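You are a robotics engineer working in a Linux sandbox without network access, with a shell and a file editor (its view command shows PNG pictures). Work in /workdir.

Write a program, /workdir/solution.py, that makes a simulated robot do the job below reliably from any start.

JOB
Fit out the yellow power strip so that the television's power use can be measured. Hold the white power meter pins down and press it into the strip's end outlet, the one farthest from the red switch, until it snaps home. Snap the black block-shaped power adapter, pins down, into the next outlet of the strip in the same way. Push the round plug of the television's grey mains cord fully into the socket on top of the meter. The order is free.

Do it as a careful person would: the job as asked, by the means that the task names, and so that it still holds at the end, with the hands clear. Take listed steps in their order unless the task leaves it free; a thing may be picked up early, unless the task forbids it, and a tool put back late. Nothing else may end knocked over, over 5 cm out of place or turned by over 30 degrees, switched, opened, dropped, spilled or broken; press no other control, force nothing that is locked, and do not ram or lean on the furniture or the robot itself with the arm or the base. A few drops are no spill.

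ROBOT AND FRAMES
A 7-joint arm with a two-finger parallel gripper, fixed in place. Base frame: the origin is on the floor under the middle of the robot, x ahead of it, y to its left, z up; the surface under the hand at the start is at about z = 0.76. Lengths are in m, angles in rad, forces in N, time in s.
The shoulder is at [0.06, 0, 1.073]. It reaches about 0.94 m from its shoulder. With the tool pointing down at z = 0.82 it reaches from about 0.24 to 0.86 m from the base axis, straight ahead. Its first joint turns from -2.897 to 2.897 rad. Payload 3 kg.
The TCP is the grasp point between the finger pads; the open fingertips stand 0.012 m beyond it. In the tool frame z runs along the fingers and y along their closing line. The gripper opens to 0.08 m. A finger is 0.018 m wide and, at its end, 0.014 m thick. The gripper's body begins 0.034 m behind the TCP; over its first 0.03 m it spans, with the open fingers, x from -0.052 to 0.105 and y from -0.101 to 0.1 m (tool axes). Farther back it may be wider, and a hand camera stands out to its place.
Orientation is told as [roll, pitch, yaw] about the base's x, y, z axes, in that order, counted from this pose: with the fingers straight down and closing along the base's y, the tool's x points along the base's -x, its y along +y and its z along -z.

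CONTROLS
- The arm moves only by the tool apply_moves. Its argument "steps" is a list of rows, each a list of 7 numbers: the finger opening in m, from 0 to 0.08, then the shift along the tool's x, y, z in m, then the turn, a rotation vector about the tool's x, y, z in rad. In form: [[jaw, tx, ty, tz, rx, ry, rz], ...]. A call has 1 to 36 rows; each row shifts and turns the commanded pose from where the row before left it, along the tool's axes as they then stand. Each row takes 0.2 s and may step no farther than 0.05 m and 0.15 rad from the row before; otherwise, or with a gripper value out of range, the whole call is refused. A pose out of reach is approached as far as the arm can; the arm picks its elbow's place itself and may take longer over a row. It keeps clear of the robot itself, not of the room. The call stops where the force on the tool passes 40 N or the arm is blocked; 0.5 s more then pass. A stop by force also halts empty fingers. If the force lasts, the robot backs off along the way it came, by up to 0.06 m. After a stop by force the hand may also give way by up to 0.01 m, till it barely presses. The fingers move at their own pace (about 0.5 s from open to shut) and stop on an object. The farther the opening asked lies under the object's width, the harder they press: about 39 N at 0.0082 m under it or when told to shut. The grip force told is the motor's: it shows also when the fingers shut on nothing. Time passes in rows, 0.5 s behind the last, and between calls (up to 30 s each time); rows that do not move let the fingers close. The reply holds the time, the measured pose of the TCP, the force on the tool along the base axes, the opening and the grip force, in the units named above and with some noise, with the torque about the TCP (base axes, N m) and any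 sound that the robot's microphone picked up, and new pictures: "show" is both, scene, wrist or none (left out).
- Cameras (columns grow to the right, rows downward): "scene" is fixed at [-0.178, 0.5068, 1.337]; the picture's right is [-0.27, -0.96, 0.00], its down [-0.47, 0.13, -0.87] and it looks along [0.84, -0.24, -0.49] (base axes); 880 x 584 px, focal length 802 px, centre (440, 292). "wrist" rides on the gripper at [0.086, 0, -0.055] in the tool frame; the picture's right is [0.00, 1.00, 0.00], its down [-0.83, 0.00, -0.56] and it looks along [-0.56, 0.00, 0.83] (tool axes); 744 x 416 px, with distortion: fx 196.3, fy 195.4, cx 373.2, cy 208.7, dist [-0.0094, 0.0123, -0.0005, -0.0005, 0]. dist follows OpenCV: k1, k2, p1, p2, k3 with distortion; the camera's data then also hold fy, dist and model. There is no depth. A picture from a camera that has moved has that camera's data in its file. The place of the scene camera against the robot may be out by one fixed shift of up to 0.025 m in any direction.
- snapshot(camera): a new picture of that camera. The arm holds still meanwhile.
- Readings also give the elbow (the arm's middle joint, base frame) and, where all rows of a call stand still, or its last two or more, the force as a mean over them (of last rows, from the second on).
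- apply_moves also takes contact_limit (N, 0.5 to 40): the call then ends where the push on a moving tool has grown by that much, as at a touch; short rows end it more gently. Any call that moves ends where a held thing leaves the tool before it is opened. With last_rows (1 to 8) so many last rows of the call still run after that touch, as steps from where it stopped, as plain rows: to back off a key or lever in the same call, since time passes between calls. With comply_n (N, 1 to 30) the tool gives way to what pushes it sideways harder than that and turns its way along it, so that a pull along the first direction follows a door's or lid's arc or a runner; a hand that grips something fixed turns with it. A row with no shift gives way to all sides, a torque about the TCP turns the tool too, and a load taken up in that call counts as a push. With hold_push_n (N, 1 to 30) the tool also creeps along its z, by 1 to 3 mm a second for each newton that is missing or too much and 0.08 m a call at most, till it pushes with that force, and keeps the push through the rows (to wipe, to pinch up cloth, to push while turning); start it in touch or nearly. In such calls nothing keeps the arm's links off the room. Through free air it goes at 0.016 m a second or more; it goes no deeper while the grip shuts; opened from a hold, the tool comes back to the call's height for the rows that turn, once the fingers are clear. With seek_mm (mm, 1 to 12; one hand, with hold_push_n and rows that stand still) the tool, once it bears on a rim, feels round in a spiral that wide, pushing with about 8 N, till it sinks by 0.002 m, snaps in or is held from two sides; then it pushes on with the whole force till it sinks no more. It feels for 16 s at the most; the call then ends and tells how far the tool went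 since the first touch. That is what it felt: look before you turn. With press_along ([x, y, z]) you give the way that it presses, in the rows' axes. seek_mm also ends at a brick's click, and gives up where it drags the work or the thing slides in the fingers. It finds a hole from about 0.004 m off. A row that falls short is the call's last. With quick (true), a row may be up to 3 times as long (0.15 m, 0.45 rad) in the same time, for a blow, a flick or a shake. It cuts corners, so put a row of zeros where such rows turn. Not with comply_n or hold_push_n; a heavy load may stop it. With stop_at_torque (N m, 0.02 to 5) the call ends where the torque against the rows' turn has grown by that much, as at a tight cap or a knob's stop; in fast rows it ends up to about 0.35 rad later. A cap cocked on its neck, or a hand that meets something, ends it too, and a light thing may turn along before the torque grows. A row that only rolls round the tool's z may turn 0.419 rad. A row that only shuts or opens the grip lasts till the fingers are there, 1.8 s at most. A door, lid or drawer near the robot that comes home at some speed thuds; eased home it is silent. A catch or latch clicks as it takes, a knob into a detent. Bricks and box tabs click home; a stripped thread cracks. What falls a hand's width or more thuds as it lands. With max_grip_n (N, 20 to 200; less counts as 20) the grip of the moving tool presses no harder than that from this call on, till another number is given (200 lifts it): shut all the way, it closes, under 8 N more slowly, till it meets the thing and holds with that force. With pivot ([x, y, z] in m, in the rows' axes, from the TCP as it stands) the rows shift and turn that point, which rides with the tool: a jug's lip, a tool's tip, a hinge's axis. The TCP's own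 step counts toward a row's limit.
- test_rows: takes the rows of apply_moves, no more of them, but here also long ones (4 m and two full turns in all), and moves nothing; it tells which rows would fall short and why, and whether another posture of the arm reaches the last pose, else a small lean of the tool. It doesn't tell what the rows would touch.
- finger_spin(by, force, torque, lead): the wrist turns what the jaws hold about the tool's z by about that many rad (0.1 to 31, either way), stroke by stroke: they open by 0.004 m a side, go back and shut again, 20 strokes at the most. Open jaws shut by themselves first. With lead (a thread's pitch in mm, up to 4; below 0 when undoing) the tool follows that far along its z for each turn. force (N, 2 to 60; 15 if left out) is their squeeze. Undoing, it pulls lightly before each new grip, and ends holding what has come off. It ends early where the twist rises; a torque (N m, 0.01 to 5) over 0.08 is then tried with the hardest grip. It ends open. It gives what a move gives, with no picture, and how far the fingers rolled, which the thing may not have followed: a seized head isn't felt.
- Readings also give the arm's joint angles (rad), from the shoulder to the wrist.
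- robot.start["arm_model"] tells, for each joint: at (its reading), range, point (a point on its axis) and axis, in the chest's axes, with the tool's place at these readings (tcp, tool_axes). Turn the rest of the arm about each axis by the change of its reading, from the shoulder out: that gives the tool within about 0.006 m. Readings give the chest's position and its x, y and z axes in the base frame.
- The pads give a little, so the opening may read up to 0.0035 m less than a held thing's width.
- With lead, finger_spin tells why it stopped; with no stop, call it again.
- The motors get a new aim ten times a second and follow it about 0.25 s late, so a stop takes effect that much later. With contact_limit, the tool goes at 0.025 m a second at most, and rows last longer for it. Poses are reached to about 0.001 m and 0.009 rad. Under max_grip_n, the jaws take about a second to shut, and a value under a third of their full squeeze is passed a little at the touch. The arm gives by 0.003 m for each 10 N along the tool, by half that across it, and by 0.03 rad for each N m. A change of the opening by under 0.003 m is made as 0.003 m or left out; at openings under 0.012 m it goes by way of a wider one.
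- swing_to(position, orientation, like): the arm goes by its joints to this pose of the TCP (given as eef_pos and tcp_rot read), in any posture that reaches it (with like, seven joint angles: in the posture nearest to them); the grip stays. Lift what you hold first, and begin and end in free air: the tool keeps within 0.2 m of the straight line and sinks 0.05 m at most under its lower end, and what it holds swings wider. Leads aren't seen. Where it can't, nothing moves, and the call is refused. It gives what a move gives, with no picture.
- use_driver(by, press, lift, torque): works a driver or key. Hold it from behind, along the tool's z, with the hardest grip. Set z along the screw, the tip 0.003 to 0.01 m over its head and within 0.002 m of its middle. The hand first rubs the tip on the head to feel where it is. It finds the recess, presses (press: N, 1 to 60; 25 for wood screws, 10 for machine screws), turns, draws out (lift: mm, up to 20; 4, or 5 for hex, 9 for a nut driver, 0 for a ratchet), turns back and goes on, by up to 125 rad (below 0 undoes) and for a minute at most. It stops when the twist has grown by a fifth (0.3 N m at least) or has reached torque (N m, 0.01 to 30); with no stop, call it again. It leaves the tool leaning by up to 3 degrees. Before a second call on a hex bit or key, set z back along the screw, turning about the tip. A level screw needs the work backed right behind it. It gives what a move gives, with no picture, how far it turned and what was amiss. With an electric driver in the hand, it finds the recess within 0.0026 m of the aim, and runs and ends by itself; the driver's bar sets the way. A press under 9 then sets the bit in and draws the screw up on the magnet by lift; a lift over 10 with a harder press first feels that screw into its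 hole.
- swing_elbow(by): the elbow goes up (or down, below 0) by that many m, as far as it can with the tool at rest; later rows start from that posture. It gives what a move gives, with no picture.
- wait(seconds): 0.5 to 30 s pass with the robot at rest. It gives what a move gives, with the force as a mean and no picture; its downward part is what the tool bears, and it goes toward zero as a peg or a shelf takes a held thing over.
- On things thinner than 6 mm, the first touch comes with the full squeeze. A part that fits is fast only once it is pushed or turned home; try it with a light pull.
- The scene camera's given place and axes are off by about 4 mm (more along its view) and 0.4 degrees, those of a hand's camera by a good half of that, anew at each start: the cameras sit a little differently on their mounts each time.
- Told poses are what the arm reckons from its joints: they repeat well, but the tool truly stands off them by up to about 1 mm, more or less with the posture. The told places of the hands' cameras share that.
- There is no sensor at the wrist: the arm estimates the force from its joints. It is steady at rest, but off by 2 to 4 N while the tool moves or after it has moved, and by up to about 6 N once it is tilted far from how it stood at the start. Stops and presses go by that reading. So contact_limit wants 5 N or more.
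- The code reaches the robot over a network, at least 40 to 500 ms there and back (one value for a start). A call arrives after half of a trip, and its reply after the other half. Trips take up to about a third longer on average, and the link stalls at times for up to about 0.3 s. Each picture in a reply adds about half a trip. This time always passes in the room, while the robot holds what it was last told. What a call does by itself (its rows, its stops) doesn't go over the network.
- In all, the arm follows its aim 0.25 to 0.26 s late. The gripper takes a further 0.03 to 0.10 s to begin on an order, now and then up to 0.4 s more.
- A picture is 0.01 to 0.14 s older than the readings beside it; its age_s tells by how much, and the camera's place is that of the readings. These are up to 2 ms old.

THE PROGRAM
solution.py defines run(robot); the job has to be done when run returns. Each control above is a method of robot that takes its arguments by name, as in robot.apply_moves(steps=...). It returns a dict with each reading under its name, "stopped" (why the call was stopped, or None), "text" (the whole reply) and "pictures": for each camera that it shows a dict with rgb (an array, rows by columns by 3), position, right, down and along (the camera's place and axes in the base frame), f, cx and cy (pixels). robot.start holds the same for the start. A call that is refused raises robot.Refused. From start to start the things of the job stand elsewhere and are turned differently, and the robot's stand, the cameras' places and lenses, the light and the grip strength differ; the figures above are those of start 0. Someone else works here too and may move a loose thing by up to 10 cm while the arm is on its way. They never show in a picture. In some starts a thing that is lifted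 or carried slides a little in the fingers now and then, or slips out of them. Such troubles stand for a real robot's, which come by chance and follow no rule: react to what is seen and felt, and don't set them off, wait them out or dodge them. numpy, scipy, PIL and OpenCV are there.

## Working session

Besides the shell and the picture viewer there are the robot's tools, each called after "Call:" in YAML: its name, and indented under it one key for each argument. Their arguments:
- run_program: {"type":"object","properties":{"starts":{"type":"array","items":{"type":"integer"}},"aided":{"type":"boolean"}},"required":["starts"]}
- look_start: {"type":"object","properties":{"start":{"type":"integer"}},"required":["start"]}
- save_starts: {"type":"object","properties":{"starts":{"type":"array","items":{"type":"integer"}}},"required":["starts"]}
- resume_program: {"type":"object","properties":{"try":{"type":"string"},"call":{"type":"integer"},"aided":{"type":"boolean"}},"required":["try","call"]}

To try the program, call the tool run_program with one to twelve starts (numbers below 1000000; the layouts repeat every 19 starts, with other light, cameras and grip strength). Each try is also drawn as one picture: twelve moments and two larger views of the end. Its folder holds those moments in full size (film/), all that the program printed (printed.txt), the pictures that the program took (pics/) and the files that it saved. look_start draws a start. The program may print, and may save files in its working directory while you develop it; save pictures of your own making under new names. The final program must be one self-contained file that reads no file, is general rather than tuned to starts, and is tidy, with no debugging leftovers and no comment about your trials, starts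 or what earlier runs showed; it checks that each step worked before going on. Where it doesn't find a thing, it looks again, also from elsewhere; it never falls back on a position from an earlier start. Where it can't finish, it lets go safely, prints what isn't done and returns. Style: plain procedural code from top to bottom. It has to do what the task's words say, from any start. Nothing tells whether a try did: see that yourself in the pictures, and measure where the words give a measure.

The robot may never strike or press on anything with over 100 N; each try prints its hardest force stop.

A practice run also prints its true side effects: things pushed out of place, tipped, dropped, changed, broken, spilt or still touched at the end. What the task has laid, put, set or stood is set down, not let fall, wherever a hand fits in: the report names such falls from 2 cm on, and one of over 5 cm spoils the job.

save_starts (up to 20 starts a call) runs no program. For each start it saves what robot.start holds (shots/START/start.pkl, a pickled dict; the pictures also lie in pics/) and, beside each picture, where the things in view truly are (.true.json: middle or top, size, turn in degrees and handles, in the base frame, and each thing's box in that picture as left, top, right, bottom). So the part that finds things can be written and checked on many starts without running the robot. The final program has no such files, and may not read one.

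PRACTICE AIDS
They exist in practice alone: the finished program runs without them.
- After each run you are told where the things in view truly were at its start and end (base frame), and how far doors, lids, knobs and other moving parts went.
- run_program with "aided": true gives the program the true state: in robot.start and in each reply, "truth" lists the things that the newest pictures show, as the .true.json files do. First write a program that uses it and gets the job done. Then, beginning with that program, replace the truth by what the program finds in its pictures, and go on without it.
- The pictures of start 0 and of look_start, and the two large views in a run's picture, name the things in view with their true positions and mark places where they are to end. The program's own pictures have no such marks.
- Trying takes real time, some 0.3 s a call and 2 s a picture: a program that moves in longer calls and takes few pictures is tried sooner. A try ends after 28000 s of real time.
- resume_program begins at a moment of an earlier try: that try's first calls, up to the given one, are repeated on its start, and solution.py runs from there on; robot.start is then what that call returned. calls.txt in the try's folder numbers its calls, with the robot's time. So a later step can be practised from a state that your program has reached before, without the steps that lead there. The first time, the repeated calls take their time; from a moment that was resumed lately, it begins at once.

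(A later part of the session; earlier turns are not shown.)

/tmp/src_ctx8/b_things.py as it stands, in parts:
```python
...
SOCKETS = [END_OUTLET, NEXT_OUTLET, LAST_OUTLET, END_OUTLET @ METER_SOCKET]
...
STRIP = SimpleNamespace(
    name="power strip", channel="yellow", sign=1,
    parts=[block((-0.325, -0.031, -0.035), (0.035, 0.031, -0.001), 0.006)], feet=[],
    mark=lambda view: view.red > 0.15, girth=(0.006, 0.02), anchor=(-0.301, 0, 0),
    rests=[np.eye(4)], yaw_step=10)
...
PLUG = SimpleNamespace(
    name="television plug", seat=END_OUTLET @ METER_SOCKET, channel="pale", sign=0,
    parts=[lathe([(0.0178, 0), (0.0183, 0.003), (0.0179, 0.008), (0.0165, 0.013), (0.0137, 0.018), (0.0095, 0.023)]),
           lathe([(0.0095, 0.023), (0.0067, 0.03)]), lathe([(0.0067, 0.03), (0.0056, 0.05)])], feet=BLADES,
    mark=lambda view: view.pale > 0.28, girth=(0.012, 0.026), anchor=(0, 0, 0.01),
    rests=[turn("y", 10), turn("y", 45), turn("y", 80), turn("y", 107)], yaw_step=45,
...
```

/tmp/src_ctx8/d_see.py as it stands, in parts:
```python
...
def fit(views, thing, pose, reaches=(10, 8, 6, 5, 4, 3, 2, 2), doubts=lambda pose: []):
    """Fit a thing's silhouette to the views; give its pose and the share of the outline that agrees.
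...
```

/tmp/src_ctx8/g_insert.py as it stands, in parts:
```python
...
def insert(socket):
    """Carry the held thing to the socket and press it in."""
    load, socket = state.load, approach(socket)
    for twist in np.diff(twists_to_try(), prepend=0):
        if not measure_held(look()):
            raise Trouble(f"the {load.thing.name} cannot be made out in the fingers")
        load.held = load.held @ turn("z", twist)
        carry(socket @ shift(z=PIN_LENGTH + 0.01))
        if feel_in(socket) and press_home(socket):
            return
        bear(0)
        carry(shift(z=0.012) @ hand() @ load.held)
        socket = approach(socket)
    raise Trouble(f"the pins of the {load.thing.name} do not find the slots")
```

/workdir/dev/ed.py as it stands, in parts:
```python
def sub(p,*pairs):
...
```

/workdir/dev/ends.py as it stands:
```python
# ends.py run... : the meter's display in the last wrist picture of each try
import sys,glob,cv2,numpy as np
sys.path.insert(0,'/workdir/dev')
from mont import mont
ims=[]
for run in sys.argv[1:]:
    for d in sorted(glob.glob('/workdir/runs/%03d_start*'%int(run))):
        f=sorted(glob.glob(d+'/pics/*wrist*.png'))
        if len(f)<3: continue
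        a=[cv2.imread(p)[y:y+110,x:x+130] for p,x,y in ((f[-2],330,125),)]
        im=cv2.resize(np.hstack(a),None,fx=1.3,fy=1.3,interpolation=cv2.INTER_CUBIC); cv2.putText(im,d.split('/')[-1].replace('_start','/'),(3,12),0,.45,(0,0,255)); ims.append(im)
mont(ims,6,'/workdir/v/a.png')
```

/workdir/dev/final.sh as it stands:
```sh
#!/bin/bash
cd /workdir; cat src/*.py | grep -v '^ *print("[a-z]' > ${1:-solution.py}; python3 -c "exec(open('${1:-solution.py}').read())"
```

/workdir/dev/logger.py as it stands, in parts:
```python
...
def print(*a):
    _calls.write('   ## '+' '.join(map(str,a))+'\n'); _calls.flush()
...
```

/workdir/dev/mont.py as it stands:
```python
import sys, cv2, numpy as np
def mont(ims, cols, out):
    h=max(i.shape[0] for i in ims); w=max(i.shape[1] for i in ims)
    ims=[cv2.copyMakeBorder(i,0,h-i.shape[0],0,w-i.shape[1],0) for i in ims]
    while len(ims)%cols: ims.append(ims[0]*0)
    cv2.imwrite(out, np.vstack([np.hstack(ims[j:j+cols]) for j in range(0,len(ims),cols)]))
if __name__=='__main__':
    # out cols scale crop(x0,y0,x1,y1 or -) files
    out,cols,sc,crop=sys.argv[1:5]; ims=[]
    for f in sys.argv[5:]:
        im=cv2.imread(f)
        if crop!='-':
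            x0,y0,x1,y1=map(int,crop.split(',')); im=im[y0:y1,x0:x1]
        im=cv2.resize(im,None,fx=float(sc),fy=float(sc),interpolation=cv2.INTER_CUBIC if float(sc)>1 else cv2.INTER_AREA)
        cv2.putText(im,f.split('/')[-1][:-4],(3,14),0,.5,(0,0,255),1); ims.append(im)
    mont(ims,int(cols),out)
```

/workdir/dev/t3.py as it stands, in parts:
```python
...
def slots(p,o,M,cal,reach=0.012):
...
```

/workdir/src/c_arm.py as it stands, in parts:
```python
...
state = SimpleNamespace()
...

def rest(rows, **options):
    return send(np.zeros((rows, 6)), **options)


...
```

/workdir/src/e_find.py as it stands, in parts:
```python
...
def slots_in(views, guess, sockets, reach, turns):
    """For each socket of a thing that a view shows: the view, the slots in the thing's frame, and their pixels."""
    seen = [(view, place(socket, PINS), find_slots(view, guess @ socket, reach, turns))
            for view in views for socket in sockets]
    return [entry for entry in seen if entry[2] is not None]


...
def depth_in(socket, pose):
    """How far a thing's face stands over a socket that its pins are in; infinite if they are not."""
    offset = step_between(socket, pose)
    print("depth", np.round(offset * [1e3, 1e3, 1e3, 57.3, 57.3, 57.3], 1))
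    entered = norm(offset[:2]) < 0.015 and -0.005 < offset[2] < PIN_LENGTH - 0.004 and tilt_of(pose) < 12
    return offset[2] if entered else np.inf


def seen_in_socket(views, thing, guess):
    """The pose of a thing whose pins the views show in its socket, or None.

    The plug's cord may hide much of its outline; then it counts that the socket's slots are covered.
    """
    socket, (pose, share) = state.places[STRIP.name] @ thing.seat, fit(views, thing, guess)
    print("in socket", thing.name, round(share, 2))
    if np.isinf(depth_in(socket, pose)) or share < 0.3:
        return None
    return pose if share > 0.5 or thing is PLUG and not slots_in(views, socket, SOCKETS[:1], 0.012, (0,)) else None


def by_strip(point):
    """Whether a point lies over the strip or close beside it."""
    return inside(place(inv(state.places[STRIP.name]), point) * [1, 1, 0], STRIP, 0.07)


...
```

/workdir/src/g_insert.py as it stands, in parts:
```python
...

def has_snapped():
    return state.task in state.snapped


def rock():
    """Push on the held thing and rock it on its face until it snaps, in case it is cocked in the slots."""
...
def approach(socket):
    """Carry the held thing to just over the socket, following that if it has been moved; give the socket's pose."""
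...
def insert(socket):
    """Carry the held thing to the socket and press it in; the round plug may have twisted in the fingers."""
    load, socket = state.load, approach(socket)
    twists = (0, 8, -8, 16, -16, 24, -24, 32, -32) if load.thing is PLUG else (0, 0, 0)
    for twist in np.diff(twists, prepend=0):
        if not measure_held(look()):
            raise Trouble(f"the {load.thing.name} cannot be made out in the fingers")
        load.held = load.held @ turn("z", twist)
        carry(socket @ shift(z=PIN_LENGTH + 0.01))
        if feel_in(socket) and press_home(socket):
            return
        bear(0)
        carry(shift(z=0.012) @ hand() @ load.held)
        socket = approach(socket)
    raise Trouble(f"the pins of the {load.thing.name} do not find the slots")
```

```bash
cd /workdir; cat dev/t60.py; cat dev/t56.py; cat dev/ed.py; cat dev/s.sh; grep -n "_CAP" dev/logger.py
```

```text
import numpy as np
rng=np.random.default_rng(0); N=200000
def P(e): return np.interp(e,[-13,-8,-5.5,-4,2,4,7,9],[0,.12,.55,.88,.9,.5,.2,0])
def D(e): return np.interp(e,[-30,-10,-3,5,22,30],[1.2,1.5,4,6,5,1.7])+rng.normal(0,3,len(e))
def prior(): return np.where(rng.random(N)<.82,rng.normal(-1,3.2,N),rng.normal(0,20,N))
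def score(seq):
    e=prior(); w=np.ones(N); out=[]
    for t in seq:
        w=w*(1-P(e-t)); e=e+D(e-t); out.append(1-w.mean())
    return np.round(out,3)
e=prior(); w=np.ones(N); seq=[]
for k in range(9):
    T=np.arange(-50,70,1); t=T[np.argmax([(w*P(e-t)).sum() for t in T])]; seq.append(int(t)); w=w*(1-P(e-t)); e=e+D(e-t)
print(seq,score(seq))
for s in ((0,8,-8,16,-16,24,-24,32,-32),(0,10,0,24,-4,38,-8,50,-12),(0,8,0,20,-4,32,16,44,-8),(0,9,0,21,-3,33,18,45,-6)): print(s,score(s))
# outcome of each plug seek against the true twist error (true plug yaw - socket yaw), drift, lateral offset
import glob,pickle,numpy as np,sys,os
from scipy.spatial.transform import Rotation as Ro
out=[]
def at(last,r):
    d=Ro.from_euler('xyz',r['tcp_rot'])*last[1].inv(); v=d.apply([np.cos(np.radians(last[0])),np.sin(np.radians(last[0])),0]); return np.degrees(np.arctan2(v[1],v[0]))
for f in sorted(glob.glob('/workdir/runs/0[2-9][0-9]_*/log.pkl')):
    if int(f.split('/')[-2][:3])<int(sys.argv[1]): continue
    c='/tmp/seek_%s.pkl'%f.split('/')[-2]
    if os.path.exists(c): out+=pickle.load(open(c,'rb')); continue
    try: L=pickle.load(open(f,'rb'))
    except Exception: continue
    last=None; sy=None; o=[]; pend=None
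    for i,(w,k,r) in enumerate(L):
        if r.get('pictures'):
            for x in r.get('truth') or []:
                if x['name']=='television plug':
                    if pend is not None and last: pend['drift']=(x['yaw']-at(last,r)+180)%360-180; pend=None
                    last=(x['yaw'],Ro.from_euler('xyz',r['tcp_rot']))
                if x['name']=='power meter': sy=x['yaw']
        if w.startswith('lower<feel_in') and 0.008<r['opening']<0.013 and last:
            e=(at(last,r)-sy+180)%360-180
            nx=[x[0] for x in L[i+1:i+3]]; ok=any('press_home' in n for n in nx)
            o.append(dict(e=e,ok=ok,run=f.split('/')[-2],i=i,drift=np.nan,off=np.linalg.norm(np.subtract(L[i+1][2]['eef_pos'],r['eef_pos'])[:2])*1e3,t=L[i+1][2]['time_s']-r['time_s'],text=L[i+1][2]['text']))
            pend=None if ok else o[-1]
    pickle.dump(o,open(c,'wb')); out+=o; del L
out.sort(key=lambda o:o['e'])
print(' '.join('%.0f%s'%(o['e'],'*' if o['ok'] else '(%+.0f)'%o['drift']) for o in out if abs(o['e'])<50))
print('offsets ok',np.round(sorted(o['off'] for o in out if o['ok']),1))
print('times ok',np.round(sorted(o['t'] for o in out if o['ok']),0))
print('times fail',np.round(sorted(o['t'] for o in out if not o['ok']),0)[::5])
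print([o['text'][:500] for o in out if not o['ok']][20])
def sub(p,*pairs):
    p='/workdir/src/'+p; s=open(p).read()
    for a,b in pairs:
        if isinstance(a,tuple):
            i=s.index(a[0]); j=s.index(a[1],i) if a[1] else len(s); s=s[:i]+b+s[j:]
        else:
            assert a in s,a; s=s.replace(a,b)
    open(p,'w').write(s)
#!/bin/bash
# short summary of a run
/workdir/dev/q.sh $1 $2 | grep -v "inspect adapter\|take television\|inspect television plug 0.[789]\|in socket\|still adapter" | cut -c1-130
10:            if len(s.log)>globals().get('_CAP',620): raise SystemError('dev cap')
```

```bash
cd /workdir; cp -r src /tmp/src_ctx9; cat > /tmp/e.py <<'EOF'
import sys; sys.path.insert(0,'/workdir/dev')
from ed import sub
sub('g_insert.py',
 ('''def has_snapped():
    return state.task in state.snapped


''',''),
 ('''    """Carry the held thing to the socket and press it in; the round plug may have twisted in the fingers."""
    load, socket = state.load, approach(socket)
    twists = (0, 8, -8, 16, -16, 24, -24, 32, -32) if load.thing is PLUG else (0, 0, 0)
''','''    """Carry the held thing to the socket and press it in.

    The round plug may have twisted in the fingers, most likely the way that feeling round for the slots turns it.
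    """
    load, socket = state.load, approach(socket)
    twists = (0, 8, 0, 20, -4, 32, 16, 44, -8) if load.thing is PLUG else (0, 0, 0)
'''))
sub('c_arm.py',
 ('''def rest(rows, **options):''','''def has_snapped():
    return state.task in state.snapped


def rest(rows, **options):'''))
sub('e_find.py',
 (('    The plug\'s cord may hide much of its outline;','def by_strip'),
 '''    The plug's cord may hide much of its outline; then it counts that it has snapped and covers the slots.
    """
    socket, (pose, share) = state.places[STRIP.name] @ thing.seat, fit(views, thing, guess)
    print("in socket", thing.name, round(share, 2))
    covered = thing is PLUG and share > 0.2 and not slots_in(views, socket, SOCKETS[:1], 0.012, (0,))
    if covered and share < 0.65 and has_snapped() and np.isfinite(depth_in(socket, guess)):
        return socket
    return pose if np.isfinite(depth_in(socket, pose)) and share > (0.3 if covered else 0.5) else None


'''))
EOF
python3 /tmp/e.py; sed -i 's/get(.\_CAP.,620)/get("_CAP",1100)/' dev/logger.py; grep -n _CAP dev/logger.py; dev/build.sh; diff -r /tmp/src_ctx9 src
```

```text
10:            if len(s.log)>globals().get("_CAP",1100): raise SystemError('dev cap')
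diff -r /tmp/src_ctx9/c_arm.py src/c_arm.py
99a100,103
> def has_snapped():
>     return state.task in state.snapped
> 
> 
diff -r /tmp/src_ctx9/e_find.py src/e_find.py
166c166
<     The plug's cord may hide much of its outline; then it counts that the socket's slots are covered.
---
>     The plug's cord may hide much of its outline; then it counts that it has snapped and covers the slots.
170,172c170,173
<     if np.isinf(depth_in(socket, pose)) or share < 0.3:
<         return None
<     return pose if share > 0.5 or thing is PLUG and not slots_in(views, socket, SOCKETS[:1], 0.012, (0,)) else None
---
>     covered = thing is PLUG and share > 0.2 and not slots_in(views, socket, SOCKETS[:1], 0.012, (0,))
>     if covered and share < 0.65 and has_snapped() and np.isfinite(depth_in(socket, guess)):
>         return socket
>     return pose if np.isfinite(depth_in(socket, pose)) and share > (0.3 if covered else 0.5) else None
diff -r /tmp/src_ctx9/g_insert.py src/g_insert.py
14,17d13
< def has_snapped():
<     return state.task in state.snapped
< 
< 
93c89,92
<     """Carry the held thing to the socket and press it in; the round plug may have twisted in the fingers."""
---
>     """Carry the held thing to the socket and press it in.
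> 
>     The round plug may have twisted in the fingers, most likely the way that feeling round for the slots turns it.
>     """
95c94
<     twists = (0, 8, -8, 16, -16, 24, -24, 32, -32) if load.thing is PLUG else (0, 0, 0)
---
>     twists = (0, 8, 0, 20, -4, 32, 16, 44, -8) if load.thing is PLUG else (0, 0, 0)
```

Call:
run_program:
  starts: [1913,1916]
  aided: true

```text
start 1913: the program ran to its end; ended at 460 s after 278 calls; force stops 0; side effects: none; picture: runs/049_start1913/film.png
truly, at the start (base frame, m): second board outlet middle [0.493, 0.57, 0.794], turned -33.0 degrees; right board outlet middle [0.6, 0.5, 0.794], turned -33.0 degrees; television plug middle [0.533, 0.294, 0.786], turned 165.0 degrees; meter outlet middle [0.427, 0.337, 0.82], turned -52.0 degrees; meter mode key middle [0.402, 0.4, 0.804], slid to -0.0 (shut 0.0, open 0.001); meter reset key middle [0.416, 0.382, 0.81], slid to -0.0 (shut 0.0, open 0.001); power adapter middle [0.379, 0.506, 0.791], turned -45.0 degrees; power meter middle [0.409, 0.359, 0.782], turned -52.0 degrees; power board switch middle [0.347, 0.664, 0.796], turned to 12.0 degrees (shut -12.0, open 12.0); power board middle [0.478, 0.579, 0.777], turned -33.0 degrees
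truly, at the end (base frame, m): television plug middle [0.604, 0.5, 0.857], turned -33.0 degrees; meter outlet middle [0.603, 0.5, 0.838], turned -33.0 degrees; meter reset key middle [0.577, 0.539, 0.84], slid to -0.0 (shut 0.0, open 0.001); meter mode key middle [0.557, 0.552, 0.84], slid to -0.0 (shut 0.0, open 0.001); power meter middle [0.572, 0.519, 0.809], turned -33.0 degrees; power adapter middle [0.491, 0.568, 0.81], turned -33.0 degrees; gamepad plug middle [0.756, 0.521, 0.791], turned -91.0 degrees; power board middle [0.479, 0.58, 0.777], turned -33.0 degrees; console power switch middle [0.862, 0.435, 0.832], slid to 0.012 (shut 0.0, open 0.012); gamepad cord middle [0.772, 0.595, 0.767]; console reset button middle [0.862, 0.403, 0.831], slid to -0.0 (shut 0.0, open 0.003); game cartridge middle [0.901, 0.474, 0.828], turned -91.0 degrees; sixteen-bit game console middle [0.891, 0.474, 0.794], turned -91.0 degrees; phono plug middle [0.718, 0.736, 0.765], turned -37.0 degrees; adapter cord middle [0.784, 0.703, 0.771]; power board switch middle [0.347, 0.664, 0.796], turned to 12.0 degrees (shut -12.0, open 12.0)
truly, parts that move: meter mode key slides from 0 (shut) to 1 (open) mm: -0 at the start, -0 to -0 on the way, -0 at the end; meter reset key slides from 0 (shut) to 1 (open) mm: -0 at the start, -0 to -0 on the way, -0 at the end; power board switch turns from -12 (shut) to 12 (open) degrees: 12 at the start, 12 to 12 on the way, 12 at the end; universal remote mute key slides from 0 (shut) to 1 (open) mm: -0 at the start, -0 to -0 on the way, -0 at the end; console power switch slides from 0 (shut) to 12 (open) mm: 12 at the start, 12 to 12 on the way, 12 at the end; console reset button slides from 0 (shut) to 3 (open) mm: -0 at the start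, -0 to -0 on the way, -0 at the end; universal remote louder key slides from 0 (shut) to 1 (open) mm: -0 at the start, -0 to -0 on the way, -0 at the end; television remote power key slides from 0 (shut) to 1 (open) mm: -0 at the start, -0 to -0 on the way, -0 at the end

start 1916: the program ran to its end; ended at 715 s after 367 calls; force stops 0; side effects: none; picture: runs/049_start1916/film.png
truly, at the start (base frame, m): second board outlet middle [0.493, 0.499, 0.794], turned -33.0 degrees; right board outlet middle [0.6, 0.429, 0.794], turned -33.0 degrees; television plug middle [0.508, 0.326, 0.793], turned -162.0 degrees; meter outlet middle [0.436, 0.272, 0.82], turned -49.0 degrees
truly, at the end (base frame, m): television plug middle [0.604, 0.428, 0.857], turned -36.0 degrees; meter outlet middle [0.603, 0.428, 0.838], turned -36.0 degrees; meter reset key middle [0.58, 0.469, 0.84], slid to -0.0 (shut 0.0, open 0.001); meter mode key middle [0.561, 0.483, 0.84], slid to -0.0 (shut 0.0, open 0.001); power meter middle [0.574, 0.449, 0.809], turned -36.0 degrees; power adapter middle [0.492, 0.497, 0.811], turned -33.0 degrees; gamepad plug middle [0.756, 0.45, 0.791], turned -91.0 degrees; power board middle [0.479, 0.508, 0.777], turned -33.0 degrees; console power switch middle [0.862, 0.364, 0.832], slid to 0.012 (shut 0.0, open 0.012); gamepad cord middle [0.772, 0.524, 0.767]; console reset button middle [0.862, 0.332, 0.831], slid to -0.0 (shut 0.0, open 0.003); game cartridge middle [0.901, 0.403, 0.828], turned -91.0 degrees; sixteen-bit game console middle [0.891, 0.403, 0.794], turned -91.0 degrees; phono plug middle [0.719, 0.665, 0.765], turned -37.0 degrees; adapter cord middle [0.785, 0.632, 0.771]; power board switch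 middle [0.348, 0.593, 0.796], turned to 12.0 degrees (shut -12.0, open 12.0)
truly, parts that move: television remote power key slides from 0 (shut) to 1 (open) mm: -0 at the start, -0 to -0 on the way, -0 at the end; meter reset key slides from 0 (shut) to 1 (open) mm: -0 at the start, -0 to -0 on the way, -0 at the end; television remote source key slides from 0 (shut) to 1 (open) mm: -0 at the start, -0 to -0 on the way, -0 at the end; meter mode key slides from 0 (shut) to 1 (open) mm: -0 at the start, -0 to -0 on the way, -0 at the end; console reset button slides from 0 (shut) to 3 (open) mm: -0 at the start, -0 to -0 on the way, -0 at the end; console power switch slides from 0 (shut) to 12 (open) mm: 12 at the start, 12 to 12 on the way, 12 at the end; television remote one key slides from 0 (shut) to 1 (open) mm: -0 at the start, -0 to -0 on the way, -0 at the end; television remote two key slides from 0 (shut) to 1 (open) mm: -0 at the start, -0 to -0 on the way, -0 at the end
```

```bash
cd /workdir; for s in 1913 1916; do echo == $s; grep -v "^transport\|^held\|^unmoved\|^rise" runs/049_start$s/printed.txt | cut -c1-130 | tail -45; done; cd dev; python3 ends.py 049
```

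```text
== 1913
== 1916
```

View /workdir/runs/049_start1916/film.png

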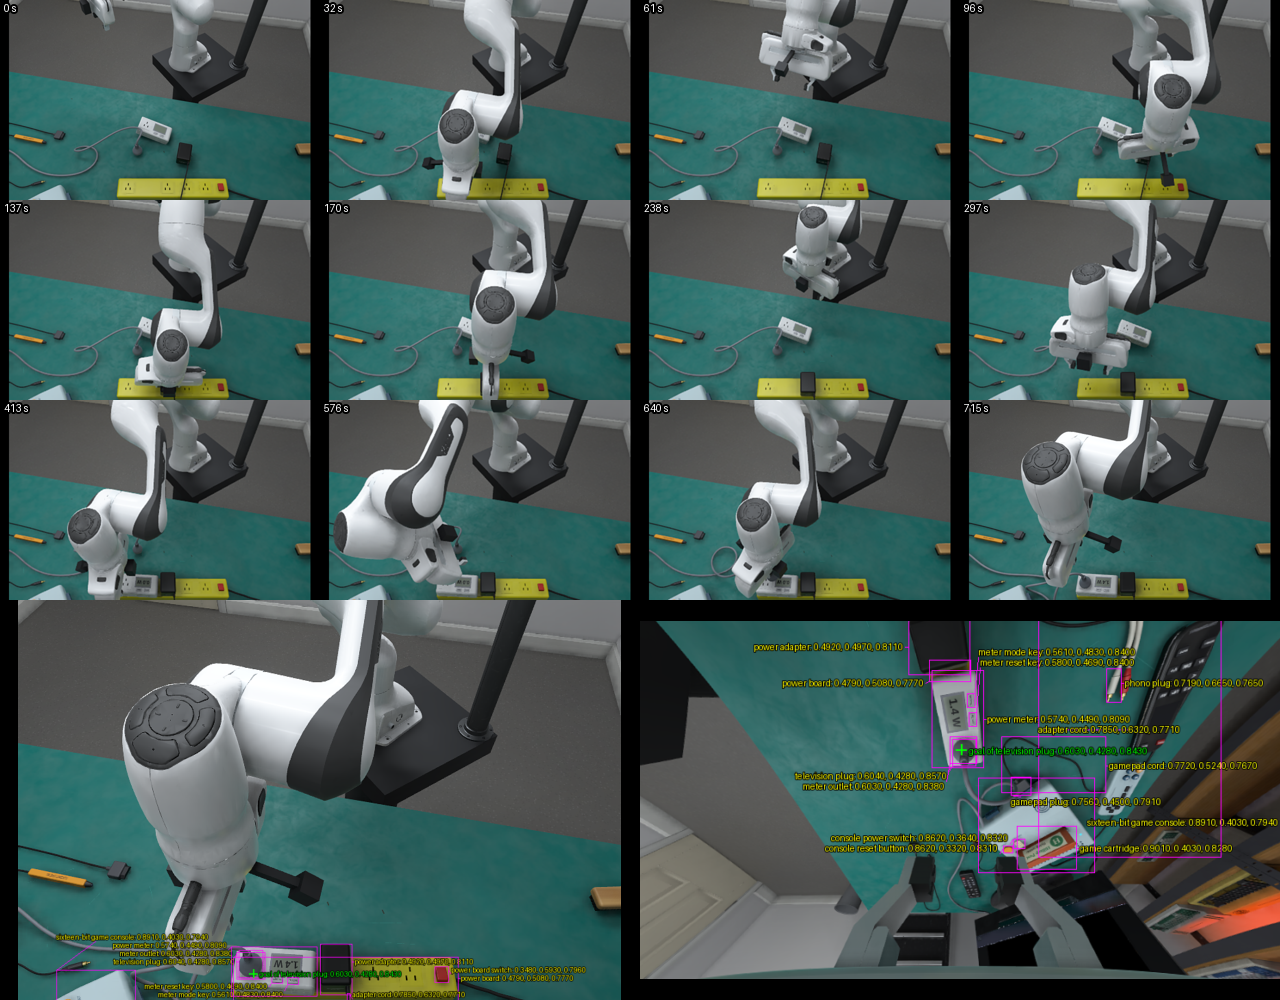

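```bash
cd /workdir; ls runs/049_start1916 | head; dev/s.sh 049 | tail -70
```

```text
calls.txt
film
film.png
log.pkl
moves.txt
pics
printed.txt
solution.py
=== 049_start1913
213 twist 2 0.63 9.58 2.51 yaw 173 dyaw 8
=== 049_start1916
128 turn over -33 15 -> 14 [0.361 0.344 0.761] lean 14
128 take power meter yaw 131.0 lean 15 theta 0 crowd 0
136 held 0.97 [0.2 -0.4 -15.8 0.2 -0.2 -0.4]
179 take power meter yaw 131.0 lean 15 theta 0 crowd 0
187 held 0.86 [7.6 -0.5 -18.9 -0.6 -5.4 2.9]
303 twist 7 0.73 3.67 1.28 yaw -160 dyaw -2
```

```bash
cd /workdir; dev/final.sh; wc solution.py; grep -n "print(\|_truth\|truth" solution.py; awk 'length>120' solution.py; python3 -m pyflakes solution.py 2>&1 | head; cp solution.py /tmp/final_v1.py
```

```text
 1546  9130 72256 solution.py
1447:            print(f"While putting it back: {trouble}.")
1530:            print(f"Starting afresh: {trouble}.")
1546:        print(f"The {thing.name} is {'' if thing in state.home else 'NOT '}plugged in.")
python3.13: No module named pyflakes
```

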